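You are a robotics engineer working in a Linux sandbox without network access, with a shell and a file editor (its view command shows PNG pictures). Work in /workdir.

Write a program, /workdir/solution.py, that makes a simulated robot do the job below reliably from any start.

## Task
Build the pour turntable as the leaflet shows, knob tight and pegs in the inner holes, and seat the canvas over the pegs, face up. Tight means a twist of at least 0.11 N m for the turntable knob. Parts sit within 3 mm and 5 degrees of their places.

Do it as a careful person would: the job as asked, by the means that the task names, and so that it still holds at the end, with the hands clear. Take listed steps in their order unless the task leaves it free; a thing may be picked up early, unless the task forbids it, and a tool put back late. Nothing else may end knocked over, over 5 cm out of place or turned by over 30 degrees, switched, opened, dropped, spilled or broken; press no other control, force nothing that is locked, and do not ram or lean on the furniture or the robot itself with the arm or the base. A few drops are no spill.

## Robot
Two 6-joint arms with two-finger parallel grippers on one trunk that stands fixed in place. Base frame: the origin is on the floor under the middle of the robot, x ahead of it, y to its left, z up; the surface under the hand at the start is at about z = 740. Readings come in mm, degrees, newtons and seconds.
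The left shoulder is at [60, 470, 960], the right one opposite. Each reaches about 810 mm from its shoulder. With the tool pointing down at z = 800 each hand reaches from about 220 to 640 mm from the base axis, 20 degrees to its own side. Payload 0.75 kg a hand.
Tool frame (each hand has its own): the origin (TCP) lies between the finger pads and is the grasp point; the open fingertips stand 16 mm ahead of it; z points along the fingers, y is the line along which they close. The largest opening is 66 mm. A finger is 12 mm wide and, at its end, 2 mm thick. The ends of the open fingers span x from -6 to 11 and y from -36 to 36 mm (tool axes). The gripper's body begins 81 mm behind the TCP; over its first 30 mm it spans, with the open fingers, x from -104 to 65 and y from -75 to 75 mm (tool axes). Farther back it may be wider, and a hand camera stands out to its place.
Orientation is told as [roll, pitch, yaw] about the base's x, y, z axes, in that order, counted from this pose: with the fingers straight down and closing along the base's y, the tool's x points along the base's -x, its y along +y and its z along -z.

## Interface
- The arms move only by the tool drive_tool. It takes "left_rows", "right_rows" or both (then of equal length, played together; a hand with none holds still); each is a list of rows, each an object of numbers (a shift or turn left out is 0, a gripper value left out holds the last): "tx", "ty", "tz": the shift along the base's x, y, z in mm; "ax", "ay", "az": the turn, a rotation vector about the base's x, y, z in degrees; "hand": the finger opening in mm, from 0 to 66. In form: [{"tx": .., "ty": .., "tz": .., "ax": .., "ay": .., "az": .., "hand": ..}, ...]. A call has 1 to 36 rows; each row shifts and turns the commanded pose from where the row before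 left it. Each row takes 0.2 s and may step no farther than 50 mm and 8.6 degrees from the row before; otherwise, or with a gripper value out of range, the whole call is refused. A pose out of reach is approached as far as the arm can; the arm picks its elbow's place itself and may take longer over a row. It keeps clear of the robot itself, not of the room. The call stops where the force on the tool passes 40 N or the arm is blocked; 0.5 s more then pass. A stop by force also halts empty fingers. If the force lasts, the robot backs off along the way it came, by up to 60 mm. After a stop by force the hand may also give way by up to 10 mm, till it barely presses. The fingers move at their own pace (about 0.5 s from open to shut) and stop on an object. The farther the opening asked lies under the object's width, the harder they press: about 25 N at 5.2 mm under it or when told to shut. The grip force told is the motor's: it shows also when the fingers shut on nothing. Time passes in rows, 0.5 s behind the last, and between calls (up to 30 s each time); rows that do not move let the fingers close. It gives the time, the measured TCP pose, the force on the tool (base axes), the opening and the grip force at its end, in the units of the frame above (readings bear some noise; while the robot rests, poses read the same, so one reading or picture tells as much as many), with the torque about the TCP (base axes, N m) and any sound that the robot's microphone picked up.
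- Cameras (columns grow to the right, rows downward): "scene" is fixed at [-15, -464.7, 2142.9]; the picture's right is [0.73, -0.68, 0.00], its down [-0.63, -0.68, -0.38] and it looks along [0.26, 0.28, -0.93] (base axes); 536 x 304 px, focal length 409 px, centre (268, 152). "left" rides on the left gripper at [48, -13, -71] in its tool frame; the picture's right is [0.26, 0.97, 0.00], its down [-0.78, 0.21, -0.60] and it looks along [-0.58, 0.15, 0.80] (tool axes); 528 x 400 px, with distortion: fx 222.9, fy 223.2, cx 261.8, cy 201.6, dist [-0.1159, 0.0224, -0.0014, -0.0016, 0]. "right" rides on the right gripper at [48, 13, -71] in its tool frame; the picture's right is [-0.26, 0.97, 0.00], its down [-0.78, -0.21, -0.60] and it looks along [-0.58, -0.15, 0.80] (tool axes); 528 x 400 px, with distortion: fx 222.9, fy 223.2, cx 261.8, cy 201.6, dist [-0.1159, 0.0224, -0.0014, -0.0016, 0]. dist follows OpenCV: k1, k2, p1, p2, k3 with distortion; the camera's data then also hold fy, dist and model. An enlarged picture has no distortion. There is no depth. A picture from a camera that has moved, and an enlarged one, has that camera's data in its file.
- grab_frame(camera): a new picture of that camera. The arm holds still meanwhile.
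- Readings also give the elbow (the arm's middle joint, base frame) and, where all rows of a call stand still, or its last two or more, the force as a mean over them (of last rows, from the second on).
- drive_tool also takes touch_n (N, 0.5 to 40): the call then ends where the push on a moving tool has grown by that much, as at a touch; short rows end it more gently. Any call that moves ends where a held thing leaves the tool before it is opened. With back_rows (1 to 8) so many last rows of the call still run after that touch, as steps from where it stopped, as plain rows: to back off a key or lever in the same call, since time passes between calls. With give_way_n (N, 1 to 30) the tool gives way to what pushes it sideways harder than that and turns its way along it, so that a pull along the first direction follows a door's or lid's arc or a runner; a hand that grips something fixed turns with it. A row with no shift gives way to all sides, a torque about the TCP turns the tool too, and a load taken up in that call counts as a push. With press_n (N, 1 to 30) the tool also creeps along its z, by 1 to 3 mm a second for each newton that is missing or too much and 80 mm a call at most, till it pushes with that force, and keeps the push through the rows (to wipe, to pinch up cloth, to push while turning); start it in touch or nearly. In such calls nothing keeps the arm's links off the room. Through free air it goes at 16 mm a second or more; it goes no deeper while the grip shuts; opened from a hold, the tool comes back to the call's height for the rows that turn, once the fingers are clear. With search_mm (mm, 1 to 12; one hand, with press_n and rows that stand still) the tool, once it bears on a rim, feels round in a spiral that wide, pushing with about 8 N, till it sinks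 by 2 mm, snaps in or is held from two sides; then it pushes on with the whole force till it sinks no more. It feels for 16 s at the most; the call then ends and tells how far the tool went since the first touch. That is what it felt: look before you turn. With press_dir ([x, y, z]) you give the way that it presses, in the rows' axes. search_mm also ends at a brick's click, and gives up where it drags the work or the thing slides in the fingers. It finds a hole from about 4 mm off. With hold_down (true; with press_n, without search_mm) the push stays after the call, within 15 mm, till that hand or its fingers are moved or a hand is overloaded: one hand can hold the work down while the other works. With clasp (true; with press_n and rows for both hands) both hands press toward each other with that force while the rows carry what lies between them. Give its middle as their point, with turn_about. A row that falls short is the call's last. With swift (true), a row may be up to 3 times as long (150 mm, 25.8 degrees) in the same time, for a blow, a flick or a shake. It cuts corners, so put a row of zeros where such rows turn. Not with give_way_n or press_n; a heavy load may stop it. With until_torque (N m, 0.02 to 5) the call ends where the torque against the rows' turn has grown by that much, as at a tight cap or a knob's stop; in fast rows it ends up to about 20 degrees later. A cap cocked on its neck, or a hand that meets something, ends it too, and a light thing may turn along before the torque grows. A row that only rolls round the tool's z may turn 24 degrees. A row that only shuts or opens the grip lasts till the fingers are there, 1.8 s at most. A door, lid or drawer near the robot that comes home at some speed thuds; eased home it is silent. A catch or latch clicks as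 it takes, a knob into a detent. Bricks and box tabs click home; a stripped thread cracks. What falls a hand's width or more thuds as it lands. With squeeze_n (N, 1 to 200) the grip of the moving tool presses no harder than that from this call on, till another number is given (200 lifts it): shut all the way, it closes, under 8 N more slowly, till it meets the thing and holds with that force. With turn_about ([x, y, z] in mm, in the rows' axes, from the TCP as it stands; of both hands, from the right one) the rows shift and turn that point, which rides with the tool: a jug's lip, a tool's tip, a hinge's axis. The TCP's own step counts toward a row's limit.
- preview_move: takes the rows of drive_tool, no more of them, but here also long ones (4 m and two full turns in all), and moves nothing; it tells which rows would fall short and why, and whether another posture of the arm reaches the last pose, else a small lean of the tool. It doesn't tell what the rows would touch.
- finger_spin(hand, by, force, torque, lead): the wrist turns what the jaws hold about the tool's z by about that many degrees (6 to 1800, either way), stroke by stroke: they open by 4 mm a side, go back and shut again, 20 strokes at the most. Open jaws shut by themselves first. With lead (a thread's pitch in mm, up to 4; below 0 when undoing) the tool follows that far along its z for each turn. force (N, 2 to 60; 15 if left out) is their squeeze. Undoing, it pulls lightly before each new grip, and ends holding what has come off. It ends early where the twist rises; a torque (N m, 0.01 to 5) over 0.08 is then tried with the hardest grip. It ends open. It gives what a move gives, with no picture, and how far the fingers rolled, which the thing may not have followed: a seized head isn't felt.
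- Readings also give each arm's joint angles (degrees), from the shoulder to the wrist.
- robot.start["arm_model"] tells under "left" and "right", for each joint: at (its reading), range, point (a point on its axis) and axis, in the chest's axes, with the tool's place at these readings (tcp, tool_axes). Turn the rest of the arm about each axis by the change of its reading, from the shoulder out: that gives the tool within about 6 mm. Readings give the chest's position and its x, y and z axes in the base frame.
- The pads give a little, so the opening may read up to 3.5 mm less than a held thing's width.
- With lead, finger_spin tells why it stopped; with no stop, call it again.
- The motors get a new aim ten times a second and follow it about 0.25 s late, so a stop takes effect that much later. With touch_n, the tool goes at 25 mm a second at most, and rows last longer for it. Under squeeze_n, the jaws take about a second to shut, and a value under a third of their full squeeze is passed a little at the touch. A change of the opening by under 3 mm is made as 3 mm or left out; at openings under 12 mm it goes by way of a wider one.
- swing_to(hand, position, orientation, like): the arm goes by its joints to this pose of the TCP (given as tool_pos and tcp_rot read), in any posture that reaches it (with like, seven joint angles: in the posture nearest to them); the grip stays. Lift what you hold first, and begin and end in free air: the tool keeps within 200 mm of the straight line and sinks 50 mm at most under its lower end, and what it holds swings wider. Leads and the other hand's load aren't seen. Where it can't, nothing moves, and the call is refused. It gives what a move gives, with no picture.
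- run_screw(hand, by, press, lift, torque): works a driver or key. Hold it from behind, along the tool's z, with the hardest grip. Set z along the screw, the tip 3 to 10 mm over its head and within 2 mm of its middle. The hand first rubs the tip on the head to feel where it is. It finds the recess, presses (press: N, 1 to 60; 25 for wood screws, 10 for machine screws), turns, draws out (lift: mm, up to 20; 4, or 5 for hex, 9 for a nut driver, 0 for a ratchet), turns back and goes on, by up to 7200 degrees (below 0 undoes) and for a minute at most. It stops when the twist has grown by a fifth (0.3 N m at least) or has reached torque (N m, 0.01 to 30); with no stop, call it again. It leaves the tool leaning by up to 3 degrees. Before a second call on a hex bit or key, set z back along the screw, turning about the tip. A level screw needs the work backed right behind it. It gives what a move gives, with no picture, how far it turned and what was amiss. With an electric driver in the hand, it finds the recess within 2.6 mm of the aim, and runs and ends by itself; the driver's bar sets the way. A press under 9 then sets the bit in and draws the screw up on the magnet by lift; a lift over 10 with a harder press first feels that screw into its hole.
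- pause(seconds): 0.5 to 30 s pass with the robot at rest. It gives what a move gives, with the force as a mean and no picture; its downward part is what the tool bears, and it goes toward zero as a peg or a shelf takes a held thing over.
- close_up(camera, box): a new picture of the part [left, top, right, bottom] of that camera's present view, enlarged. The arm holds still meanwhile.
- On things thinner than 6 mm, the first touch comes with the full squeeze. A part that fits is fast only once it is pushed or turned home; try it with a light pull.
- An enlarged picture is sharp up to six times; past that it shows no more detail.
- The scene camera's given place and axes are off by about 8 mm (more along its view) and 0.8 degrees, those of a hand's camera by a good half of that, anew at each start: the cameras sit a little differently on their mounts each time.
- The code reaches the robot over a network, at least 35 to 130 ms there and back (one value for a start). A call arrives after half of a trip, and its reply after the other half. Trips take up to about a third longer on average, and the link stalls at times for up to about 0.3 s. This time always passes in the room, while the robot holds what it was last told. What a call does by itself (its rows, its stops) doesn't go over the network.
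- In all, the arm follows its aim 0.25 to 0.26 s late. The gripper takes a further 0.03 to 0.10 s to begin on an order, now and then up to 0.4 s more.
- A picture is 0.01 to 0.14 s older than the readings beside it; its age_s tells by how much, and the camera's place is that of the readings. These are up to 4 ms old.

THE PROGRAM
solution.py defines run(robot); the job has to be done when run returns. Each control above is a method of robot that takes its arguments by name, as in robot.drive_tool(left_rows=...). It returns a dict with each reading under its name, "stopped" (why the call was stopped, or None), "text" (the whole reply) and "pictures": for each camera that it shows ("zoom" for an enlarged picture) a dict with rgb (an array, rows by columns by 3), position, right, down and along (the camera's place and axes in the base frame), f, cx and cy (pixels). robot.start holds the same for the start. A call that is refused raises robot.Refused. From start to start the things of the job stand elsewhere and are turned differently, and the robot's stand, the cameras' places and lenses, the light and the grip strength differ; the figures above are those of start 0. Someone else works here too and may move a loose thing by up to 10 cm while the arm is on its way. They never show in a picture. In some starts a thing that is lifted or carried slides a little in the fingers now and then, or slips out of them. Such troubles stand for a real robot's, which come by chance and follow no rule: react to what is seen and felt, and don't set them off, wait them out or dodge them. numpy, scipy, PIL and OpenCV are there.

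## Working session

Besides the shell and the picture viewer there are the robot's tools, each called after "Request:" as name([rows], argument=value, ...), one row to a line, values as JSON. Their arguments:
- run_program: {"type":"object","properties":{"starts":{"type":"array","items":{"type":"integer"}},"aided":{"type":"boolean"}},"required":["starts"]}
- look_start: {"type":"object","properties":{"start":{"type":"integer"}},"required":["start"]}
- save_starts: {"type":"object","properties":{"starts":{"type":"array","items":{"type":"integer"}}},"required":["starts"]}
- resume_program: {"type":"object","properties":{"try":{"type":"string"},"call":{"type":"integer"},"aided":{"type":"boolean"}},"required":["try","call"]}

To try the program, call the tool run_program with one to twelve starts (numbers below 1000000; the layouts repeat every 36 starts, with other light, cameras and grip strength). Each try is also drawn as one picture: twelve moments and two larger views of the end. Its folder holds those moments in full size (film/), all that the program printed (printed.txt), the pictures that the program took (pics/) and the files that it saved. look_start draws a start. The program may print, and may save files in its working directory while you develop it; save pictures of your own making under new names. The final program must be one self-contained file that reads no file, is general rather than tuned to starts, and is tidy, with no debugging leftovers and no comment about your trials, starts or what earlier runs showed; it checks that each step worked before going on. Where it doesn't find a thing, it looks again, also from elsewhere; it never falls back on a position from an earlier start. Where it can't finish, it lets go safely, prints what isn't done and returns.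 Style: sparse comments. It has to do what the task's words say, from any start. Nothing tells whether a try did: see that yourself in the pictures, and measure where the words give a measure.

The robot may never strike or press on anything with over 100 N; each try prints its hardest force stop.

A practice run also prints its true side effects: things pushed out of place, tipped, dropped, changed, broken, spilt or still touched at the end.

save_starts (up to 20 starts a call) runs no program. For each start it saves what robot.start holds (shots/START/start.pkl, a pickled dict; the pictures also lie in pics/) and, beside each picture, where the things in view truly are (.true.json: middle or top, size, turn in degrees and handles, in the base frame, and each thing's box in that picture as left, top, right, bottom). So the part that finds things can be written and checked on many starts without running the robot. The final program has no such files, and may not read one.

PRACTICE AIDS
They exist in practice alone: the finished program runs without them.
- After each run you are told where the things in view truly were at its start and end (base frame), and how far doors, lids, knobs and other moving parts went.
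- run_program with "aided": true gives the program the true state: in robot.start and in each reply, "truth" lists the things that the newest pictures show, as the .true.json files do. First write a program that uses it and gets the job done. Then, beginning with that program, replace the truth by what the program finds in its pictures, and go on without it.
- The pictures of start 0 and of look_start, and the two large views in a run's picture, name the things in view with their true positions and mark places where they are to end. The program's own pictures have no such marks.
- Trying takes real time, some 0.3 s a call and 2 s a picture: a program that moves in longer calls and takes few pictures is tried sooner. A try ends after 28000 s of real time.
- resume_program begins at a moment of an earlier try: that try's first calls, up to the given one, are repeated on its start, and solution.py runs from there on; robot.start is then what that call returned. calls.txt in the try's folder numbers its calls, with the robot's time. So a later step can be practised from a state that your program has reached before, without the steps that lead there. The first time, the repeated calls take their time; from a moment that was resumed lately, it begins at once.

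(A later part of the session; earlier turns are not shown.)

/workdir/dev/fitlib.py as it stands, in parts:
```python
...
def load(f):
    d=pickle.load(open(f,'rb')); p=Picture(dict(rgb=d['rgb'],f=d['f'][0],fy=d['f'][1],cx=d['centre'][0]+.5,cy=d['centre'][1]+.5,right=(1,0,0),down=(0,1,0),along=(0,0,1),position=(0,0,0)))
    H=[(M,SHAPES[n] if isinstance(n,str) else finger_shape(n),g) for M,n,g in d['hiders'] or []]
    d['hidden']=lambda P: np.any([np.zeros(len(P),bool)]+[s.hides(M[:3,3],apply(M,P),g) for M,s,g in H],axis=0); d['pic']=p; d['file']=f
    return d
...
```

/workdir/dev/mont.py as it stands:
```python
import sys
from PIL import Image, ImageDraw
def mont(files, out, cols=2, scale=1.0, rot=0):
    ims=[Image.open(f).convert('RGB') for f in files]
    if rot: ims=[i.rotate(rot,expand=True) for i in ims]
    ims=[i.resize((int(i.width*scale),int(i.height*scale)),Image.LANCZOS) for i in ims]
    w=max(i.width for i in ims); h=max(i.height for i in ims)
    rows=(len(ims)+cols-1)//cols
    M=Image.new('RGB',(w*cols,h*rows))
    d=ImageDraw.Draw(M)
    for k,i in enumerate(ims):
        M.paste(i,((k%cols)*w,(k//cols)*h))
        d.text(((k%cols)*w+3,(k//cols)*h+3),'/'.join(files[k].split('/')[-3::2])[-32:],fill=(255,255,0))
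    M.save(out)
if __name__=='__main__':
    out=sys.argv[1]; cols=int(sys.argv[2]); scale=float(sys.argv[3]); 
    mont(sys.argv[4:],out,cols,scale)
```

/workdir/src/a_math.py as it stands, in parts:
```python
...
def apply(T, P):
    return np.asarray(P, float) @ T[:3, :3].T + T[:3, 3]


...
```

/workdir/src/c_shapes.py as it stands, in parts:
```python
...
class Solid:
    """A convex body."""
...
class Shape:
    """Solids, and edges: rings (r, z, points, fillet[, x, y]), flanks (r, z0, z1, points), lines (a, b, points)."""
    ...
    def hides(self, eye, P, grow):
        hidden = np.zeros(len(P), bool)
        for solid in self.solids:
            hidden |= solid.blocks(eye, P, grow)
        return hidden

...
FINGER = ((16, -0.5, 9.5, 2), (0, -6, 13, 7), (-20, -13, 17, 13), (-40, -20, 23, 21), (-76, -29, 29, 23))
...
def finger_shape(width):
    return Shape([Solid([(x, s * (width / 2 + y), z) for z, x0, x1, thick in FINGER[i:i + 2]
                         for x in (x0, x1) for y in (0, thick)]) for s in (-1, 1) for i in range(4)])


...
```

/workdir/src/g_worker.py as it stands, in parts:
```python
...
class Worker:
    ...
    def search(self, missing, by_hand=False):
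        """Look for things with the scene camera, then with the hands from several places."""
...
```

Request:
run_program(starts=[144,145,146,153,158,159,160,161,163,164,166,167], aided=true)

```text
start 144: the program ran to its end; ended at 1165 s after 816 calls; force stops 0; side effects: none; picture: runs/053_start144/film.png
truly, at the start (base frame, mm): turntable base middle [501.0, -198.0, 790.0], turned 95.0 degrees; thrust bearing middle [273.0, -528.0, 746.0], turned 94.0 degrees; turntable hub middle [489.0, -374.0, 756.0], turned 75.0 degrees; blue turntable arm middle [374.0, -481.0, 746.0], turned -96.0 degrees; silver turntable arm middle [279.0, -153.0, 746.0], turned 94.0 degrees; brass collar middle [480.0, -493.0, 746.0], turned 42.0 degrees; canvas peg middle [390.0, 360.0, 762.0], turned -59.0 degrees; canvas peg middle [285.0, 185.0, 767.0], turned -90.0 degrees; canvas peg middle [285.0, 135.0, 767.0], turned -90.0 degrees; canvas peg middle [415.0, 15.0, 762.0], turned 83.0 degrees; class canvas middle [465.0, 160.0, 793.0], turned -90.0 degrees; turntable knob middle [490.0, -566.0, 747.0], turned 80.0 degrees; turntable leaflet middle [719.0, -207.0, 873.0], turned -90.0 degrees
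truly, at the end (base frame, mm): turntable base middle [421.0, -127.0, 790.0], turned 96.0 degrees; turntable hub middle [422.0, -128.0, 797.0], turned 41.0 degrees; blue turntable arm middle [421.0, -128.0, 813.0], turned 131.0 degrees; silver turntable arm middle [421.0, -128.0, 813.0], turned 41.0 degrees; brass collar middle [421.0, -127.0, 825.0], turned -10.0 degrees; canvas peg middle [491.0, -68.0, 831.0], turned -139.0 degrees; canvas peg middle [352.0, -188.0, 830.0], turned -132.0 degrees; canvas peg middle [482.0, -198.0, 830.0], turned 158.0 degrees; canvas peg middle [361.0, -58.0, 830.0], turned 114.0 degrees; class canvas middle [421.0, -128.0, 852.0], turned -94.0 degrees
The turntable is built and the canvas is seated.

start 145: the program ran to its end; ended at 1144 s after 848 calls; force stops 0; side effects: none; picture: runs/053_start145/film.png
truly, at the start (base frame, mm): turntable base middle [393.0, 32.0, 790.0], turned 105.0 degrees; thrust bearing middle [575.0, -123.0, 746.0], turned -6.0 degrees; turntable hub middle [388.0, -199.0, 756.0], turned 90.0 degrees; blue turntable arm middle [267.0, -273.0, 746.0], turned -92.0 degrees; silver turntable arm middle [305.0, -350.0, 746.0], turned -90.0 degrees; brass collar middle [531.0, -186.0, 746.0], turned 136.0 degrees; canvas peg middle [257.0, 413.0, 762.0], turned 86.0 degrees; canvas peg middle [269.0, 329.0, 762.0], turned 87.0 degrees; canvas peg middle [272.0, 269.0, 762.0], turned 144.0 degrees; canvas peg middle [257.0, -17.0, 762.0], turned -114.0 degrees; class canvas middle [415.0, 260.0, 793.0], turned -90.0 degrees; turntable knob middle [560.0, -276.0, 747.0], turned -72.0 degrees
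truly, at the end (base frame, mm): turntable base middle [397.0, -41.0, 790.0], turned 125.0 degrees; thrust bearing middle [397.0, -41.0, 775.0], turned 84.0 degrees; turntable hub middle [397.0, -41.0, 797.0], turned 129.0 degrees; blue turntable arm middle [397.0, -41.0, 813.0], turned -50.0 degrees; silver turntable arm middle [397.0, -41.0, 813.0], turned 39.0 degrees; brass collar middle [397.0, -41.0, 825.0], turned 153.0 degrees; canvas peg middle [338.0, 30.0, 830.0], turned -144.0 degrees; canvas peg middle [325.0, -99.0, 830.0], turned -56.0 degrees; canvas peg middle [468.0, 17.0, 830.0], turned -75.0 degrees; class canvas middle [397.0, -41.0, 852.0], turned -96.0 degrees
Trying again: the bearing slipped out of the fingers.
Trying again: the bearing slipped out of the fingers.
Trying again: the hub slipped out of the fingers.
The turntable is built and the canvas is seated.

start 146: the program ran to its end; ended at 1260 s after 930 calls; force stops 0; side effects: none; picture: runs/053_start146/film.png
truly, at the start (base frame, mm): turntable base middle [507.0, -143.0, 790.0], turned -102.0 degrees; thrust bearing middle [449.0, -314.0, 746.0], turned -84.0 degrees; turntable hub middle [528.0, -426.0, 756.0], turned -2.0 degrees; blue turntable arm middle [301.0, -388.0, 746.0], turned -91.0 degrees; silver turntable arm middle [400.0, -441.0, 746.0], turned -91.0 degrees; brass collar middle [701.0, -498.0, 746.0], turned 51.0 degrees; canvas peg middle [378.0, 335.0, 762.0], turned 100.0 degrees; canvas peg middle [375.0, 215.0, 751.0], turned -91.0 degrees; canvas peg middle [382.0, 42.0, 762.0], turned -18.0 degrees; canvas peg middle [380.0, -243.0, 762.0], turned 36.0 degrees; class canvas middle [515.0, 160.0, 793.0], turned -90.0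 degrees; turntable knob middle [704.0, -267.0, 747.0], turned -171.0 degrees
truly, at the end (base frame, mm): turntable base middle [432.0, -119.0, 790.0], turned -110.0 degrees; thrust bearing middle [431.0, -119.0, 775.0], turned -55.0 degrees; turntable hub middle [431.0, -118.0, 797.0], turned 39.0 degrees; blue turntable arm middle [431.0, -118.0, 813.0], turned -139.0 degrees; silver turntable arm middle [431.0, -118.0, 813.0], turned -51.0 degrees; canvas peg middle [373.0, -47.0, 830.0], turned -7.0 degrees; canvas peg middle [361.0, -178.0, 831.0], turned -115.0 degrees; canvas peg middle [490.0, -190.0, 830.0], turned -55.0 degrees; canvas peg middle [502.0, -58.0, 830.0], turned 13.0 degrees; class canvas middle [432.0, -119.0, 852.0], turned -95.0 degrees
The turntable is built and the canvas is seated.

start 153: the program ran to its end; ended at 1046 s after 819 calls; force stops 0; side effects: none; picture: runs/053_start153/film.png
truly, at the start (base frame, mm): turntable base middle [567.0, -87.0, 790.0], turned 49.0 degrees; thrust bearing middle [399.0, -178.0, 746.0], turned 157.0 degrees; turntable hub middle [635.0, -325.0, 756.0], turned -57.0 degrees; blue turntable arm middle [327.0, -435.0, 746.0], turned -101.0 degrees; silver turntable arm middle [399.0, -439.0, 746.0], turned -89.0 degrees; brass collar middle [454.0, -408.0, 746.0], turned 163.0 degrees; canvas peg middle [416.0, 373.0, 762.0], turned 153.0 degrees; canvas peg middle [287.0, 237.0, 762.0], turned 43.0 degrees; canvas peg middle [352.0, 80.0, 762.0], turned -171.0 degrees; canvas peg middle [434.0, -264.0, 762.0], turned -6.0 degrees; class canvas middle [515.0, 210.0, 793.0], turned -90.0 degrees; turntable knob middle [640.0, -481.0, 747.0], turned -16.0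 degrees
truly, at the end (base frame, mm): turntable base middle [407.0, -62.0, 790.0], turned 11.0 degrees; thrust bearing middle [407.0, -62.0, 775.0], turned 152.0 degrees; turntable hub middle [406.0, -62.0, 797.0], turned -37.0 degrees; blue turntable arm middle [406.0, -62.0, 813.0], turned -127.0 degrees; silver turntable arm middle [406.0, -62.0, 813.0], turned 143.0 degrees; canvas peg middle [333.0, -6.0, 830.0], turned 117.0 degrees; canvas peg middle [461.0, 12.0, 830.0], turned -19.0 degrees; canvas peg middle [351.0, -136.0, 830.0], turned -143.0 degrees; canvas peg middle [480.0, -117.0, 830.0], turned -104.0 degrees; class canvas middle [407.0, -62.0, 852.0], turned -82.0 degrees
Trying again: the blue arm is no longer where it was.
The turntable is built and the canvas is seated.

start 158: the program ran to its end; ended at 1172 s after 891 calls; force stops 0; side effects: none; picture: runs/053_start158/film.png
truly, at the start (base frame, mm): turntable base middle [341.0, 47.0, 790.0], turned 172.0 degrees; thrust bearing middle [536.0, -293.0, 746.0], turned 38.0 degrees; turntable hub middle [476.0, -165.0, 756.0], turned 76.0 degrees; blue turntable arm middle [267.0, -353.0, 746.0], turned 76.0 degrees; silver turntable arm middle [590.0, -151.0, 746.0], turned 92.0 degrees; brass collar middle [214.0, -85.0, 746.0], turned -6.0 degrees; canvas peg middle [284.0, 495.0, 762.0], turned 91.0 degrees; canvas peg middle [280.0, 404.0, 762.0], turned 178.0 degrees; canvas peg middle [285.0, 329.0, 762.0], turned 25.0 degrees; canvas peg middle [265.0, 171.0, 762.0], turned 71.0 degrees; class canvas middle [415.0, 360.0, 793.0], turned -90.0 degrees; turntable knob middle [546.0, 51.0, 747.0], turned -82.0 degrees; turntable leaflet middle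 [746.0, 74.0, 873.0], turned -93.0 degrees
truly, at the end (base frame, mm): turntable base middle [347.0, -9.0, 790.0], turned 170.0 degrees; turntable hub middle [347.0, -9.0, 797.0], turned 106.0 degrees; blue turntable arm middle [347.0, -9.0, 813.0], turned -73.0 degrees; silver turntable arm middle [347.0, -9.0, 813.0], turned 16.0 degrees; canvas peg middle [320.0, 79.0, 830.0], turned 80.0 degrees; canvas peg middle [374.0, -98.0, 830.0], turned 97.0 degrees; class canvas middle [348.0, -9.0, 852.0], turned -118.0 degrees; turntable knob middle [347.0, -9.0, 839.0], turned 97.0 degrees
The turntable is built and the canvas is seated.

start 159: the program ran to its end; ended at 1359 s after 1026 calls; force stops 0; side effects: none; picture: runs/053_start159/film.png
truly, at the start (base frame, mm): turntable base middle [539.0, -18.0, 790.0], turned -150.0 degrees; thrust bearing middle [495.0, -536.0, 746.0], turned 65.0 degrees; turntable hub middle [632.0, -232.0, 756.0], turned -92.0 degrees; blue turntable arm middle [422.0, -407.0, 746.0], turned 98.0 degrees; silver turntable arm middle [669.0, -462.0, 746.0], turned -128.0 degrees; canvas peg middle [497.0, 380.0, 762.0], turned -38.0 degrees; canvas peg middle [434.0, 242.0, 762.0], turned 9.0 degrees; canvas peg middle [444.0, 179.0, 751.0], turned -92.0 degrees; canvas peg middle [396.0, -99.0, 762.0], turned 72.0 degrees; class canvas middle [565.0, 210.0, 793.0], turned -90.0 degrees; turntable knob middle [501.0, -466.0, 747.0], turned -162.0 degrees
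truly, at the end (base frame, mm): turntable base middle [433.0, -84.0, 790.0], turned 179.0 degrees; turntable hub middle [433.0, -83.0, 797.0], turned 30.0 degrees; blue turntable arm middle [432.0, -83.0, 813.0], turned -60.0 degrees; silver turntable arm middle [432.0, -83.0, 813.0], turned 32.0 degrees; canvas peg middle [479.0, -162.0, 831.0], turned 24.0 degrees; canvas peg middle [385.0, -4.0, 830.0], turned -79.0 degrees; canvas peg middle [511.0, -34.0, 830.0], turned 12.0 degrees; class canvas middle [433.0, -83.0, 852.0], turned -104.0 degrees
Trying again: the collar is no longer where it was.
The turntable is built and the canvas is seated.

start 160: the program ran to its end; ended at 1215 s after 892 calls; force stops 0; side effects: none; picture: runs/053_start160/film.png
truly, at the start (base frame, mm): turntable base middle [577.0, 7.0, 790.0], turned -96.0 degrees; thrust bearing middle [407.0, -403.0, 746.0], turned 7.0 degrees; turntable hub middle [554.0, -202.0, 756.0], turned -103.0 degrees; blue turntable arm middle [470.0, -322.0, 746.0], turned 174.0 degrees; silver turntable arm middle [527.0, -494.0, 746.0], turned -172.0 degrees; brass collar middle [313.0, -159.0, 746.0], turned 134.0 degrees; canvas peg middle [282.0, 400.0, 751.0], turned -90.0 degrees; canvas peg middle [389.0, 356.0, 762.0], turned 174.0 degrees; canvas peg middle [375.0, 306.0, 762.0], turned 59.0 degrees; canvas peg middle [468.0, 145.0, 762.0], turned 165.0 degrees; class canvas middle [515.0, 310.0, 793.0], turned -90.0 degrees; turntable knob middle [414.0, -108.0, 747.0], turned -138.0 degrees
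truly, at the end (base frame, mm): turntable base middle [408.0, -83.0, 790.0], turned -90.0 degrees; turntable hub middle [408.0, -83.0, 797.0], turned -46.0 degrees; blue turntable arm middle [409.0, -83.0, 813.0], turned -138.0 degrees; silver turntable arm middle [409.0, -83.0, 813.0], turned 133.0 degrees; brass collar middle [408.0, -83.0, 825.0], turned 167.0 degrees; canvas peg middle [346.0, -16.0, 830.0], turned -77.0 degrees; canvas peg middle [477.0, -21.0, 830.0], turned 39.0 degrees; canvas peg middle [340.0, -145.0, 830.0], turned -44.0 degrees; canvas peg middle [472.0, -150.0, 830.0], turned 87.0 degrees; class canvas middle [408.0, -83.0, 852.0], turned -92.0 degrees; turntable knob middle [408.0, -83.0, 839.0], turned -51.0 degrees
The turntable is built and the canvas is seated.

start 161: the program ran to its end; ended at 1377 s after 977 calls; force stops 0; side effects: none; picture: runs/053_start161/film.png
truly, at the start (base frame, mm): turntable base middle [443.0, -101.0, 790.0], turned -35.0 degrees; thrust bearing middle [482.0, -425.0, 746.0], turned -157.0 degrees; turntable hub middle [598.0, -463.0, 756.0], turned 20.0 degrees; blue turntable arm middle [285.0, -297.0, 746.0], turned -87.0 degrees; silver turntable arm middle [361.0, -424.0, 746.0], turned 85.0 degrees; brass collar middle [518.0, -349.0, 746.0], turned -176.0 degrees; canvas peg middle [266.0, 457.0, 762.0], turned 124.0 degrees; canvas peg middle [285.0, 335.0, 767.0], turned -90.0 degrees; canvas peg middle [333.0, 261.0, 762.0], turned 55.0 degrees; canvas peg middle [295.0, 74.0, 762.0], turned -85.0 degrees; class canvas middle [465.0, 310.0, 793.0], turned -90.0 degrees; turntable knob middle [497.0, -289.0, 747.0], turned -62.0 degrees; turntable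 leaflet middle [731.0, -72.0, 873.0], turned -96.0 degrees
truly, at the end (base frame, mm): turntable base middle [443.0, -101.0, 790.0], turned -35.0 degrees; turntable hub middle [443.0, -100.0, 797.0], turned 32.0 degrees; blue turntable arm middle [443.0, -100.0, 813.0], turned -145.0 degrees; silver turntable arm middle [443.0, -100.0, 813.0], turned 124.0 degrees; canvas peg middle [392.0, -23.0, 830.0], turned -116.0 degrees; canvas peg middle [518.0, -48.0, 831.0], turned -53.0 degrees; canvas peg middle [367.0, -153.0, 830.0], turned 46.0 degrees; canvas peg middle [494.0, -177.0, 830.0], turned -21.0 degrees; class canvas middle [442.0, -101.0, 852.0], turned -101.0 degrees; turntable knob middle [443.0, -101.0, 839.0], turned 89.0 degrees
Trying again: the bearing is no longer where it was.
Trying again: the silver arm is not on the turntable.
Trying again: the silver arm is no longer where it was.
Trying again: the silver arm is not on the turntable.
The turntable is built and the canvas is seated.

start 163: the program ran to its end; ended at 1131 s after 853 calls; force stops 0; side effects: none; picture: runs/053_start163/film.png
truly, at the start (base frame, mm): turntable base middle [407.0, -21.0, 790.0], turned -155.0 degrees; thrust bearing middle [472.0, -355.0, 746.0], turned -55.0 degrees; turntable hub middle [647.0, -248.0, 756.0], turned 9.0 degrees; blue turntable arm middle [321.0, -373.0, 746.0], turned 94.0 degrees; silver turntable arm middle [395.0, -351.0, 746.0], turned -88.0 degrees; brass collar middle [592.0, -82.0, 746.0], turned -95.0 degrees; canvas peg middle [267.0, 455.0, 762.0], turned -34.0 degrees; canvas peg middle [251.0, 351.0, 762.0], turned 141.0 degrees; canvas peg middle [285.0, 135.0, 762.0], turned -13.0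 degrees; canvas peg middle [329.0, 149.0, 762.0], turned -166.0 degrees; class canvas middle [465.0, 310.0, 793.0], turned -90.0 degrees; turntable knob middle [305.0, -174.0, 747.0], turned -168.0 degrees
truly, at the end (base frame, mm): turntable base middle [376.0, -33.0, 790.0], turned -153.0 degrees; turntable hub middle [375.0, -33.0, 797.0], turned 43.0 degrees; blue turntable arm middle [375.0, -33.0, 813.0], turned 44.0 degrees; silver turntable arm middle [375.0, -33.0, 813.0], turned -46.0 degrees; canvas peg middle [311.0, 34.0, 830.0], turned -77.0 degrees; canvas peg middle [442.0, 32.0, 830.0], turned -14.0 degrees; canvas peg middle [439.0, -99.0, 830.0], turned 40.0 degrees; canvas peg middle [309.0, -97.0, 830.0], turned -106.0 degrees; class canvas middle [375.0, -33.0, 852.0], turned -91.0 degrees; turntable knob middle [376.0, -33.0, 839.0], turned -79.0 degrees
The turntable is built and the canvas is seated.

start 164: the program ran to its end; ended at 1248 s after 883 calls; force stops 0; side effects: none; picture: runs/053_start164/film.png
truly, at the start (base frame, mm): turntable base middle [454.0, -48.0, 790.0], turned -98.0 degrees; thrust bearing middle [427.0, -384.0, 746.0], turned 42.0 degrees; turntable hub middle [422.0, -280.0, 756.0], turned -90.0 degrees; blue turntable arm middle [239.0, -355.0, 746.0], turned -97.0 degrees; silver turntable arm middle [326.0, -348.0, 746.0], turned -97.0 degrees; brass collar middle [290.0, -124.0, 746.0], turned 94.0 degrees; canvas peg middle [334.0, 433.0, 762.0], turned 63.0 degrees; canvas peg middle [250.0, 409.0, 762.0], turned -29.0 degrees; canvas peg middle [271.0, 238.0, 762.0], turned 94.0 degrees; canvas peg middle [307.0, -42.0, 762.0], turned -49.0 degrees; class canvas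 middle [415.0, 260.0, 793.0], turned -90.0 degrees; turntable knob middle [466.0, -178.0, 747.0], turned 115.0 degrees; turntable leaflet middle [666.0, -113.0, 873.0], turned -91.0 degrees
truly, at the end (base frame, mm): turntable base middle [426.0, -74.0, 790.0], turned -85.0 degrees; thrust bearing middle [425.0, -74.0, 775.0], turned 55.0 degrees; turntable hub middle [426.0, -74.0, 797.0], turned 30.0 degrees; blue turntable arm middle [426.0, -74.0, 813.0], turned -58.0 degrees; silver turntable arm middle [426.0, -74.0, 813.0], turned -150.0 degrees; brass collar middle [426.0, -74.0, 825.0], turned -120.0 degrees; canvas peg middle [347.0, -120.0, 830.0], turned -85.0 degrees; canvas peg middle [476.0, -153.0, 830.0], turned -89.0 degrees; canvas peg middle [377.0, 4.0, 830.0], turned 38.0 degrees; canvas peg middle [507.0, -27.0, 830.0], turned 19.0 degrees; class canvas middle [427.0, -75.0, 852.0], turned -104.0 degrees
The turntable is built and the canvas is seated.

start 166: the program ran to its end; ended at 1467 s after 1075 calls; force stops 0; side effects: none; picture: runs/053_start166/film.png
truly, at the start (base frame, mm): turntable base middle [390.0, -27.0, 790.0], turned 7.0 degrees; thrust bearing middle [703.0, -388.0, 746.0], turned 10.0 degrees; turntable hub middle [501.0, -278.0, 756.0], turned -82.0 degrees; blue turntable arm middle [260.0, -434.0, 746.0], turned -95.0 degrees; silver turntable arm middle [343.0, -344.0, 746.0], turned -91.0 degrees; brass collar middle [444.0, -451.0, 746.0], turned -11.0 degrees; canvas peg middle [279.0, 351.0, 762.0], turned -92.0 degrees; canvas peg middle [331.0, 277.0, 762.0], turned 147.0 degrees; canvas peg middle [359.0, 198.0, 751.0], turned -94.0 degrees; canvas peg middle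 [248.0, -125.0, 762.0], turned -37.0 degrees; class canvas middle [465.0, 210.0, 793.0], turned -90.0 degrees; turntable knob middle [457.0, -560.0, 747.0], turned -11.0 degrees
truly, at the end (base frame, mm): turntable base middle [385.0, -65.0, 790.0], turned 5.0 degrees; thrust bearing middle [385.0, -65.0, 775.0], turned 54.0 degrees; turntable hub middle [385.0, -65.0, 797.0], turned -145.0 degrees; blue turntable arm middle [385.0, -65.0, 813.0], turned 33.0 degrees; silver turntable arm middle [385.0, -65.0, 813.0], turned 124.0 degrees; canvas peg middle [462.0, -15.0, 830.0], turned 119.0 degrees; canvas peg middle [437.0, -141.0, 830.0], turned 15.0 degrees; canvas peg middle [332.0, 11.0, 830.0], turned 141.0 degrees; class canvas middle [385.0, -66.0, 852.0], turned -101.0 degrees
Trying again: the silver arm slipped out of the fingers.
Trying again: the left hand cannot reach that far.
Trying again: a peg does not go home.
The turntable is built and the canvas is seated.

start 167: the program ran to its end; ended at 1193 s after 888 calls; force stops 0; side effects: none; picture: runs/053_start167/film.png
truly, at the start (base frame, mm): turntable base middle [590.0, 23.0, 790.0], turned 6.0 degrees; thrust bearing middle [567.0, -398.0, 746.0], turned -138.0 degrees; turntable hub middle [576.0, -195.0, 756.0], turned -22.0 degrees; blue turntable arm middle [342.0, -380.0, 746.0], turned -82.0 degrees; silver turntable arm middle [431.0, -352.0, 746.0], turned -90.0 degrees; brass collar middle [393.0, -140.0, 746.0], turned 150.0 degrees; canvas peg middle [331.0, 440.0, 762.0], turned -91.0 degrees; canvas peg middle [335.0, 285.0, 767.0], turned -90.0 degrees; canvas peg middle [335.0, 235.0, 767.0], turned -90.0 degrees; canvas peg middle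 [364.0, 89.0, 762.0], turned 125.0 degrees; class canvas middle [515.0, 260.0, 793.0], turned -90.0 degrees; turntable knob middle [705.0, -274.0, 747.0], turned 144.0 degrees
truly, at the end (base frame, mm): turntable base middle [371.0, -25.0, 790.0], turned 14.0 degrees; turntable hub middle [370.0, -25.0, 797.0], turned -34.0 degrees; blue turntable arm middle [370.0, -25.0, 813.0], turned 146.0 degrees; silver turntable arm middle [370.0, -25.0, 813.0], turned -124.0 degrees; canvas peg middle [294.0, 27.0, 830.0], turned -129.0 degrees; canvas peg middle [421.0, 52.0, 830.0], turned -153.0 degrees; canvas peg middle [319.0, -102.0, 830.0], turned 66.0 degrees; canvas peg middle [448.0, -77.0, 830.0], turned 172.0 degrees; class canvas middle [371.0, -25.0, 852.0], turned -79.0 degrees
The turntable is built and the canvas is seated.
```

```bash
cd /workdir; L() { awk -v a=$2 -v b=$3 '$1>=a && $1<=b' runs/053_start$1/log.txt | grep -vE "read_map|learn|plan .* none" | cut -c1-${4:-160}; }; grep -n "TROUBLE\|STOPPED" runs/053_start{145,161,166}/log.txt | grep -v "torque grew" | cut -d/ -f2- | cut -c1-150; n=$(grep "TROUBLE the silver arm is not on" runs/053_start161/log.txt | head -1 | awk '{print $1}'); L 161 $((n-45)) $((n+75))
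```

```text
053_start145/log.txt:60:  88  STOPPED stopped in row 5 (right hand): the held thing left the tool; the commanded pose is now the measured one
053_start145/log.txt:71: 106  STOPPED stopped in row 4 (right hand): the held thing left the tool; the commanded pose is now the measured one
053_start145/log.txt:96: 198  STOPPED stopped in row 5 (right hand): the held thing left the tool; the commanded pose is now the measured one
053_start161/log.txt:47:  53  TROUBLE the bearing is no longer where it was
053_start161/log.txt:136: 379   TROUBLE the silver arm is no longer where it was
053_start166/log.txt:108: 295  STOPPED stopped in row 5 (right hand): the held thing left the tool; the commanded pose is now the measured one
053_start166/log.txt:259: 750   TROUBLE the left hand cannot reach that far
053_start166/log.txt:313: 999   TROUBLE a peg does not go home
   0 attempt prepare t=0 real=0
   3  swing left
   4  swing right
  10  calibrate right
  12   see r base share 0.86 n 190 d 251 off 36.7 err [-16.9  -2.6   8.7] tilt 5.1/0
  14   see_fingers share 0.95 n 80 d 75 off 8.2 cam [-0.3 -0.4 -0.2  0.6  1.5 11.1]
  16   see r base share 0.92 n 186 d 239 off 3.7 err [ 10.4 -11.4   0.1] tilt 1.5/0
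  18   see_fingers share 0.96 n 80 d 75 off 0.3 cam [-0.  -0.3 -0.2  0.5  1.8 11.4]
  21   see r base share 0.95 n 195 d 256 off 1.7 err [  8.6 -12.4   1. ] tilt 0.0/0
  23   see r base share 0.92 n 181 d 216 off 0.4 err [  8.8 -12.5   0.3] tilt 0.3/0
  25   see r base share 0.94 n 206 d 256 off 0.4 err [  9.3 -12.2   0.4] tilt 0.3/0
  25  calibrate right dq [ 0.2  0.4 -0.3 -4.9 -0.7 -2.8] sag [0.0, -0.01, 0.07, -0.41, -0.34, 0.0]
  25  calibrate left
  28   see l canvas share 0.86 n 190 d 290 off 26.0 err [-7.2 -5.5  9.3] yaw 1.1 tilt 1.5/0
  30   see_fingers share 0.96 n 80 d 77 off 6.8 cam [ 0.   0.1  0.  -0.8 -1.9  9.8]
  32   see l canvas share 0.92 n 184 d 275 off 2.4 err [ 2.6 -2.2  1. ] yaw 0.0 tilt 0.7/0
  34   see_fingers share 0.97 n 80 d 76 off 0.5 cam [ 0.2 -0.  -0.1 -0.6 -1.8 10. ]
  36   see l base share 0.76 n 184 d 270 off 13.5 err [-1.3 -3.3 -2.5] tilt 0.2/0
  38   see l canvas share 0.91 n 188 d 275 off 2.0 err [-0.4  1.4  1.8] yaw -0.1 tilt 0.2/0
  40   see l base share 0.88 n 183 d 252 off 4.6 err [-0.3  1.4  2.6] tilt 0.2/0
  40  calibrate left dq [-0.6 -0.1 -0.2  1.8  0.6  0.3] sag [0.0, 0.03, 0.04, 0.04, -0.27, 0.0]
  47 attempt place_base t=101 real=144
  47  base_spot [ 440.7 -100.3] -> [ 440.7 -100.3] []
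  47 attempt lay_ready t=101 real=145
  47  plan knob right cost 0.0 lean 0 open 52 q [21. 41. 88.  5. 52. -4.] -> [ 441. -100.  841.] q [42. 41. 65.  5. 74. -8.]
  47 attempt ('bearing',) t=101 real=146
  47  inspect bearing
  49   see r bearing share 0.85 n 132 d 157 off 5.5 err [ 1.   1.4 -0.6] tilt 0.0/0
  50   see r hub share 0.81 n 222 d 241 off 2.2 err [ 1.4  2.7 -1.4] yaw 0.1 tilt 0.2/0
  51   see r collar share 0.57 n 20 d 184 off 2.4 FAILED
  51  plan bearing right cost 1.5 lean 0 open 52 q [  4.  35. 101.   5.  45.  -6.] -> [ 440. -101.  769.] q [ 42.  48.  67.   5.  65. -38.]
  53  see r bearing share 0.11 n 127 d 126 off 7.0 FAILED
  53  TROUBLE the bearing is no longer where it was
  53  inspect bearing
  55   swing right
  56   see r bearing share 0.16 n 130 d 150 off 15.7 FAILED
  58   see r bearing share 0.19 n 132 d 157 off 15.3 FAILED
  67   see r bearing share 0.87 n 131 d 151 off 0.7 err [ 1.8  2.5 -0. ] tilt 0.1/0
  68   see r collar no fit FAILED
  68  plan bearing right cost 1.5 lean 0 open 52 q [ 11.  32. 106.   5.  42.   1.] -> [ 440. -101.  769.] q [ 42.  48.  67.   5.  65. -36.]
  70  see r bearing share 0.89 n 127 d 128 off 1.5 err [0.9 1.3 0.3] tilt 0.2/0
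```

```bash
cd /workdir && L() { awk -v a=$2 -v b=$3 '$1>=a && $1<=b' runs/053_start$1/log.txt | grep -vE "read_map|learn|plan .* none" | cut -c1-${4:-170}; }; L 161 285 470; echo; L 166 700 760; echo; L 166 935 1005
```

```text
 288  creep -> 19.9 n 17 entry: lat 1.6 1.7 1.3 ang 0.3 F0 1.0 after: maxlat 1.5 maxFxy 2.9 maxF 2.7 end F 2.7 5.6 6.8
 289  rub True (0.1,-0.2,-2.9|4)
 293  creep -> 11.4 n 4 entry: lat 0.2 ang 0.1 F0 6.0 after: maxlat 1.4 maxFxy 3.5 maxF 6.0 end F 1.0 3.7 6.2
 295  rub True (0.3,0.4,-0.8|7) (0.5,-0.3,-1.7|6)
 296  creep -> 9.5 n 1 entry: lat 0.1 ang 0.6 F0 9.3 after: maxlat 0.1 maxFxy 1.1 maxF 0.0 end F 9.3
 305  rub True (0.1,0.1,-0.2|6) (-0.0,-0.1,-0.2|4) (-0.1,-0.1,-0.2|4) (0.1,-0.0,-0.5|8) (0.0,-0.2,-0.5|5) (0.1,0.0,-0.5|8) (0.1,0.1,-0.8|6) (-0.4,-1.6,-0.6|1) (-0.0,-0.7,
 306  creep -> 6.9 n 1 entry: lat 0.8 ang 0.4 F0 12.0 after: maxlat 0.8 maxFxy 1.5 maxF 0.0 end F 12.0
 322  rub False (-0.1,0.0,-0.0|6) (-0.5,-0.7,0.3|-1) (-0.5,-0.8,0.2|5) (-0.4,-0.7,0.2|8) (-0.4,-0.8,0.0|6) (-0.5,-0.9,0.0|4) (-0.4,-0.6,-0.1|7) (-1.0,-1.5,-0.2|1) (-0.9,-
 324  see r silver arm share 0.57 n 52 d 110 off 1.3 FAILED
 325  see r silver arm share 0.85 n 48 d 110 off 8.7 err [ 2.3 -2.4 -1.8] yaw 0.0 tilt 12.7/16 moved [ -0.4 -12.6   0.2   4.8  -0.5   7.2]
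 327  see r blue arm share 0.89 n 214 d 142 off 1.0 err [-2.6  0.7  0.6] yaw 0.6 tilt 0.4/0
 329  see r silver arm share 0.89 n 48 d 110 off 0.4 err [ 0.9 -1.8 -2. ] yaw -0.3 tilt 0.6/3 moved [-0.  -0.6  0.  -0.3 -0.   0.3]
 346  creep -> 22.3 n 17 entry: lat 1.9 1.4 0.2 ang 0.2 F0 0.7 after: maxlat 1.7 maxFxy 3.6 maxF 4.8 end F 4.8 5.4 6.3
 347  rub True (1.3,0.4,-2.1|5)
 351  creep -> 12.7 n 4 entry: lat 0.4 ang 0.6 F0 3.2 after: maxlat 2.7 maxFxy 8.6 maxF 4.1 end F 4.1 5.1 5.9
 352  rub True (0.9,-0.2,-1.8|6)
 354  creep -> 7.6 n 2 entry: lat 1.2 ang 0.6 F0 4.4 after: maxlat 1.7 maxFxy 5.9 maxF 0.0 end F 4.4 6.7
 355  rub True (1.6,-0.5,-1.9|5)
 356  creep -> 5.2 n 1 entry: lat 0.3 ang 0.6 F0 6.1 after: maxlat 0.3 maxFxy 8.6 maxF 0.0 end F 6.1
 361  see r silver arm share 0.56 n 189 d 148 off 5.5 FAILED
 364  see r silver arm share 0.50 n 247 d 184 off 6.2 FAILED
 366  see r silver arm share 0.25 n 240 d 185 off 4.0 FAILED
 366  inspect silver arm
 368   swing right
 376   see r silver arm share 0.20 n 109 d 193 off 20.0 FAILED
 377   see r silver arm share 0.83 n 89 d 127 off 14.6 err [ 1.5 14.9 -5.2] yaw 1.7 tilt 90.4/37
 377  plan silver arm right cost 3.0 lean 34 open 30 q [ 52.  40.  71. -32.  66.  96.] -> [ 362. -460.  747.] q [  6.  45.  93.   7.  88. -82.]
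 377  move_aside silver arm
 377   plan silver arm right cost 3.0 lean 34 open 30 q [ 52.  40.  71. -32.  66.  96.] -> [ 362. -460.  747.] q [  6.  45.  93.   7.  88. -82.]
 379   see r silver arm no fit FAILED
 379   TROUBLE the silver arm is no longer where it was
 381  swing right
 382  see r silver arm share 0.34 n 262 d 225 off 3.7 FAILED
 384  see r silver arm share 0.31 n 255 d 181 off 3.1 FAILED
 386  see r silver arm share 0.26 n 249 d 182 off 2.3 FAILED
 386  inspect silver arm
 388   swing right
 396   see r silver arm share 0.23 n 135 d 190 off 7.1 FAILED
 397   see r silver arm share 0.50 n 126 d 136 off 14.8 FAILED
 399   see r silver arm share 0.36 n 153 d 194 off 14.9 FAILED
 400   see r silver arm share 0.55 n 73 d 101 off 21.1 FAILED
 409   see r silver arm share 0.43 n 86 d 189 off 20.0 FAILED
 410   see r silver arm share 0.85 n 186 d 134 off 26.1 err [-2.2  0.9  1. ] yaw 0.7 tilt 33.5/34
 410  plan silver arm right cost 4.3 lean 8 open 38 q [ 45.  49.  53.  -3.  77. -91.] -> [ 440. -100.  807.] q [ 55.  39.  81. -25.  60.  98.]
 413  see r silver arm share 0.88 n 205 d 151 off 1.2 err [-1.6  0.2  0.1] yaw 1.0 tilt 33.9/34
 425  creep -> -0.7 n 10 entry: lat 0.2 0.3 0.5 ang 0.4 F0 2.3 after: maxlat 0.7 maxFxy 2.1 maxF 0.0 end F 1.4 2.6 2.2
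 426  take width 19.7
 429  see r silver arm share 0.89 n 57 d 111 off 0.3 err [-1.6 -0.   0.1] yaw -0.1 tilt 34.7/34 moved [ 0.4 -0.8 -0.   0.  -0.   0.3]
 432  see r blue arm share 0.89 n 228 d 149 off 0.6 err [-2.5  1.2  0.7] yaw 0.2 tilt 1.2/0
 434  see r silver arm share 0.88 n 56 d 112 off 0.7 err [-0.6 -0.6  0.5] yaw 1.0 tilt 1.0/1 moved [-0.2  1.   0.6 -0.6  0.  -0.3]
 455  creep -> 8.7 n 21 entry: lat 2.0 1.4 1.5 ang 0.4 F0 -0.1 after: maxlat 2.0 maxFxy 4.9 maxF 3.4 end F 1.2 1.7 5.5
 459  rub True (0.2,0.3,-0.1|5) (-0.1,-0.3,-0.2|3) (-0.7,-0.8,-0.5|4) (0.6,-0.6,-2.3|0)
 462  creep -> 2.7 n 3 entry: lat 0.4 ang 0.1 F0 -1.1 after: maxlat 0.5 maxFxy 4.7 maxF 0.0 end F -1.1 3.6 6.4
 468  see r silver arm share 0.89 n 188 d 155 off 1.4 err [-1.5  1.1  1.1] yaw 1.0 tilt 0.4/0
 468 attempt ('collar',) t=698 real=1033
 468  inspect collar

 710    creep -> 0.4 n 10 entry: lat 0.3 0.2 0.3 ang 0.1 F0 2.1 after: maxlat 0.3 maxFxy 3.2 maxF 0.0 end F 1.7 1.7 2.7
 718    see r blue arm share 0.89 n 177 d 234 off 1.0 err [-4.1 -3.4 -0.1] yaw -0.7 tilt 0.2/0
 718   plan peg left cost 4.2 lean 26 open 41 q [ -15.   47.   79.   25.   66. -123.] -> [331.   9. 809.] q [ -55.   30.  121. -165.   37.  -10.]
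 722   see l peg share 0.94 n 105 d 162 off 0.2 err [ 1.7 -5.9 -0.6] tilt 90.4/90
 734   creep -> -1.2 n 10 entry: lat 0.9 0.8 0.8 ang 0.1 F0 2.6 after: maxlat 0.8 maxFxy 2.0 maxF 0.0 end F 1.6 3.1 2.7
 735   take width 21.4
 738   see l peg share 0.84 n 60 d 112 off 1.8 err [ 1.2 -5.2 -1.2] tilt 91.1/90 moved [ 0.7  0.   0.   0.  -0.9 -1.6]
 741   see l silver arm share 0.85 n 25 d 174 off 1.1 err [-3.5 -4.6  0.8] yaw -0.9 tilt 0.1/0
 743   see l peg share 0.90 n 61 d 114 off 2.4 err [-1.7 -3.   2. ] tilt 0.6/1 moved [-1.3 -0.3 -0.1  0.2 -1.4 -2. ]
 750   TROUBLE the left hand cannot reach that far
 753  swing left
 754  see l peg share 0.88 n 61 d 114 off 0.1 err [ 1.9 -5.5 -0.7] tilt 89.7/89 moved [ 0.2  0.   0.  -0.1 -0.  -0.1]

 942   creep -> 21.2 n 12 entry: lat 1.1 ang 0.4 F0 4.3 after: maxlat 1.6 maxFxy 4.4 maxF 19.3 end F 19.3 21.0 22.8
 949   see l peg share 0.85 n 106 d 149 off 3.0 err [-2.1 -1.6  2.2] tilt 5.2/6
 950   see l silver arm share 0.88 n 56 d 199 off 0.5 err [-3.2 -3.2  0. ] yaw -0.6 tilt 0.6/0
 963   creep -> 0.0 n 10 entry: lat 0.8 0.8 0.6 ang 0.1 F0 2.7 after: maxlat 0.6 maxFxy 2.5 maxF 0.0 end F 2.8 2.1 1.8
 964   take width 21.4
 991   creep -> 14.3 n 27 entry: lat 1.1 ang 0.1 F0 3.8 after: maxlat 5.1 maxFxy 16.0 maxF 27.8 end F 27.8 27.9 31.5
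 998   see l peg share 0.91 n 107 d 141 off 6.0 err [-2.  -2.1  1.8] tilt 0.3/0
 999   see l silver arm share 0.77 n 63 d 193 off 0.6 err [-3.  -3.4 -0.1] yaw -0.7 tilt 1.8/0
 999   TROUBLE a peg does not go home
1002  swing left
1003  see l peg share 0.89 n 108 d 194 off 1.3 err [-2.  -2.2  2.1] tilt 0.3/0
1004  see l silver arm share 0.77 n 62 d 252 off 0.8 err [-2.6 -3.9  0.1] yaw -0.4 tilt 1.0/0
1004 attempt seat_canvas t=1373 real=2225
1004  inspect canvas
```

```bash
cd /workdir && L() { awk -v a=$2 -v b=$3 '$1>=a && $1<=b' runs/053_start$1/log.txt | grep -vE "read_map|learn|plan .* none" | cut -c1-${4:-170}; }; L 161 240 287; cd runs/053_start161/ov; ls *silver*.jpg | tr '\n' ' '; python3 /workdir/dev/mont.py /tmp/m.png 2 0.7 $(ls *silverarm.jpg | awk -F_ '$1>=262 && $1<=329' | tail -5 | grep -v 0324) 
```

```text
 240  creep -> 3.7 n 24 entry: lat 1.1 1.3 2.1 ang 0.3 F0 -0.9 after: maxlat 2.1 maxFxy 11.0 maxF 1.8 end F 1.8 3.8 6.1
 246  see r blue arm share 0.90 n 214 d 147 off 0.7 err [-2.3 -0.   0.9] yaw 1.0 tilt 0.2/0
 246 attempt ('silver arm',) t=330 real=417
 246  inspect silver arm
 249   see r silver arm share 0.88 n 276 d 193 off 2.4 err [ 1.4 -0.9  0. ] yaw 1.0 tilt 0.5/0
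 249  plan silver arm right cost 3.5 lean 18 open 38 q [ -11.   21.  132.   39.   34. -122.] -> [ 441. -102.  807.] q [ 52.  38.  80. -15.  60.  88.]
 251  see r silver arm share 0.86 n 202 d 148 off 1.8 err [ 1.5 -0.3 -1.7] yaw 0.9 tilt 0.3/0
 263  creep -> -0.3 n 10 entry: lat 1.0 1.3 1.1 ang 0.2 F0 2.5 after: maxlat 1.1 maxFxy 1.3 maxF 0.0 end F 2.6 2.5 2.6
 264  take width 19.6
 267  see r silver arm share 0.88 n 52 d 110 off 0.9 err [ 2.  -1.   0.4] yaw 1.0 tilt 1.2/1 moved [-0.1 -1.4  0.2  0.3  0.   0.8]
 269  see r blue arm share 0.88 n 201 d 146 off 2.0 err [-2.5  1.8  0.8] yaw 0.8 tilt 1.2/0
 271  see r silver arm share 0.89 n 51 d 110 off 0.4 err [-1.8  0.   0.9] yaw 0.5 tilt 2.3/2 moved [-0.3  1.3 -0.2 -0.1  0.1 -0.4]
0249_silverarm.jpg 0251_silverarm.jpg 0267_silverarm.jpg 0271_silverarm.jpg 0324_silverarm.jpg 0325_silverarm.jpg 0329_silverarm.jpg 0361_silverarm.jpg 0364_silverarm.jpg 0366_silverarm.jpg 0376_silverarm.jpg 0377_silverarm.jpg 0379_silverarm.jpg 0382_silverarm.jpg 0384_silverarm.jpg 0386_silverarm.jpg 0396_silverarm.jpg 0397_silverarm.jpg 0399_silverarm.jpg 0400_silverarm.jpg 0409_silverarm.jpg 0410_silverarm.jpg 0413_silverarm.jpg 0429_silverarm.jpg 0434_silverarm.jpg 0468_silverarm.jpg 0645_silverarm.jpg 0684_silverarm.jpg 0860_silverarm.jpg 0896_silverarm.jpg 0947_silverarm.jpg 
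```

View /tmp/m.png

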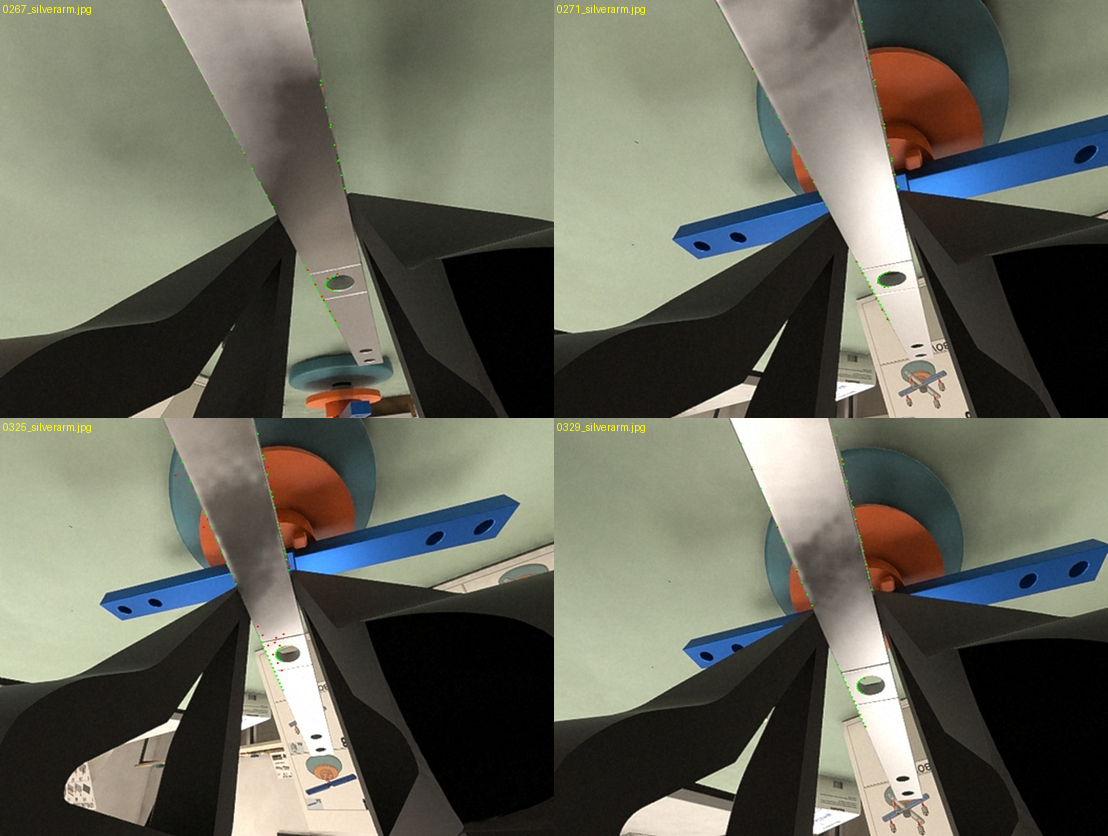

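```bash
cd /workdir && cat dev/fitlib.py; python3 - <<'EOF'
import glob, re, collections
for kind in ('bearing','hub','blue arm','silver arm','collar'):
    out = []
    for d in sorted(glob.glob('/workdir/runs/04[5]_*') + glob.glob('/workdir/runs/05[03]_*')):
        txt = open(d + '/log.txt').read()
        m = re.search(r"attempt \('%s',\)(.*?)\n *\d+ attempt" % kind, txt, re.S)
        if not m: continue
        seq = ''
        for l in m[1].split('\n'):
            if re.match(r' *\d+  creep', l) and 'entry' in l:
                h = float(l.split('-> ')[1].split()[0]) - 3
                if h > 3: seq += f'{h:.0f}'
            if ' rub ' in l: seq += '+' if 'True' in l else '-'
        if seq.count('+') + seq.count('-') > 1: out.append(d.split('start')[1] + ':' + seq)
        else: out.append(str(seq.count('+')))
    print(kind, ' '.join(out))
EOF
```

```text
import pickle,glob,sys
exec(''.join(open(f).read() for f in sorted(glob.glob('/workdir/src/[a-c]_*.py'))))
np.set_printoptions(precision=2,suppress=True,linewidth=200)
def load(f):
    d=pickle.load(open(f,'rb')); p=Picture(dict(rgb=d['rgb'],f=d['f'][0],fy=d['f'][1],cx=d['centre'][0]+.5,cy=d['centre'][1]+.5,right=(1,0,0),down=(0,1,0),along=(0,0,1),position=(0,0,0)))
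    H=[(M,SHAPES[n] if isinstance(n,str) else finger_shape(n),g) for M,n,g in d['hiders'] or []]
    d['hidden']=lambda P: np.any([np.zeros(len(P),bool)]+[s.hides(M[:3,3],apply(M,P),g) for M,s,g in H],axis=0); d['pic']=p; d['file']=f
    return d
def refit(d,shape,reach=6): return Fit(d['pic'],shape,d['pose'],d['expected'],np.linalg.inv(d['cov']),d['hidden'],reach)
def tune(ds,make,x,steps,rounds=2):
    x=list(x); sc=lambda x:np.mean([refit(d,make(*x)).share for d in ds]); best=sc(x); print('start',best)
    for r in range(rounds):
        for i,s in enumerate(steps):
            for sg in (1,-1):
                while True:
                    y=list(x); y[i]+=sg*s/(1+r); v=sc(y)
                    if v<=best+1e-3: break
                    x,best=y,v
        print(np.array(x),best)
    return x
def draw(d,shape,T=None,zoom=1.5,crop=True):
    T=refit(d,shape).pose if T is None else T; p=d['pic']; P=apply(T,shape.seen_from(inv(T)[:3,3])[0]); uv=p.project(P[~d['hidden'](P)])
    lo,hi=np.clip(uv.min(0)-15,0,p.size).astype(int),np.clip(uv.max(0)+15,0,p.size).astype(int); im=p.rgb[lo[1]:hi[1],lo[0]:hi[0],::-1]; z=420/max(im.shape[:2])
    im=cv2.resize(im,None,fx=z,fy=z,interpolation=cv2.INTER_CUBIC)
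    for u,v in (uv-lo+.5)*z-.5: cv2.circle(im,(int(u*16),int(v*16)),12,(0,255,0),-1,cv2.LINE_AA,4)
    out=np.zeros((420,420,3),np.uint8); out[:im.shape[0],:im.shape[1]]=im[:420,:420]; return out
def show(ims,cols=4): ims=ims+[ims[0]*0]*(-len(ims)%cols); cv2.imwrite('/workdir/view/a.png',np.vstack([np.hstack(ims[i:i+cols]) for i in range(0,len(ims),cols)]))
bearing 37:63+55+53+51+50+63+ 38:63+55+ 1 0 0 0 0 0 0 0 87:64+55+53+ 0 0 0 0 0 0 0 0 1 0 1 1 0 0 1 0 1 0 0 0 0 1 0 0
hub 1 0 1 0 0 0 1 1 1 0 1 1 1 113:50+34+ 0 1 1 1 1 0 0 1 0 0 0 0 1 0 1 0 0 0 1 0
blue arm 0 0 0 0 0 1 0 1 0 0 0 0 0 0 1 0 1 1 0 0 0 0 0 0 1 0 0 1 0 0 1 0 166:25+24+22+ 0
silver arm 0 1 0 0 52:5+3+ 1 56:18+17+ 1 0 0 0 0 0 0 1 119:18+5+ 121:18+6+4+ 1 0 1 0 0 1 0 1 1 0 160:8+3+ 161:17+8+6+4-19+10+5+6+ 1 0 1 0
collar 1 0 1 0 1 0 1 1 0 0 111:13+6+5+ 1 0 0 0 1 1 0 0 42:12+4+ 1 0 0 1 0 0 1 0 0 0 0 1 0
```

```bash
cd /workdir && cat > /tmp/t20.py <<'EOF'
exec(open('/workdir/dev/fitlib.py').read())
def shape2(width, spread_):
    return Shape([Solid([(x, s * (width / 2 + y), z) for z, x0, x1, thick in FINGER[i:i + 2]
                         for x in (x0, x1) for y in (spread_ * (16 - z), thick + 0.01)]) for s in (-1, 1) for i in range(4)])
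ims = []
for f in ('053_start161/ov/0325_silverarm', '050_start42/ov/0640_peg', '050_start42/ov/0801_peg', '053_start161/ov/0429_silverarm'):
    d = load(f'/workdir/runs/{f}.pkl'); p = d['pic']; M, w, g = d['hiders'][0]
    im = p.rgb[..., ::-1].copy(); im = (255 * (im / 255.) ** 0.6).astype(np.uint8)
    u, v = np.meshgrid(np.arange(p.size[0]), np.arange(p.size[1])); P = np.c_[(np.c_[u.ravel(), v.ravel()] - p.centre) / p.f, np.ones(u.size)] * 170
    for sh, gr, col in ((finger_shape(w), 1.5, (0, 0, 255)), (shape2(w + 1, 0.08), 0.5, (0, 255, 0))):
        m = sh.hides(M[:3, 3], apply(M, P), gr).reshape(u.shape).astype(np.uint8)
        cv2.drawContours(im, cv2.findContours(m, cv2.RETR_LIST, cv2.CHAIN_APPROX_NONE)[0], -1, col, 1)
    ims.append(im); print(w, M[:3, 3])
cv2.imwrite('/tmp/m.png', np.vstack([np.hstack(ims[:2]), np.hstack(ims[2:])]))
EOF
python3 /tmp/t20.py
```

```text
20 [ 39.81  11.09 -62.83]
21 [ 48.02 -18.84 -77.23]
21 [ 52.65  12.58 -76.91]
20 [ 39.81  11.09 -62.83]
```

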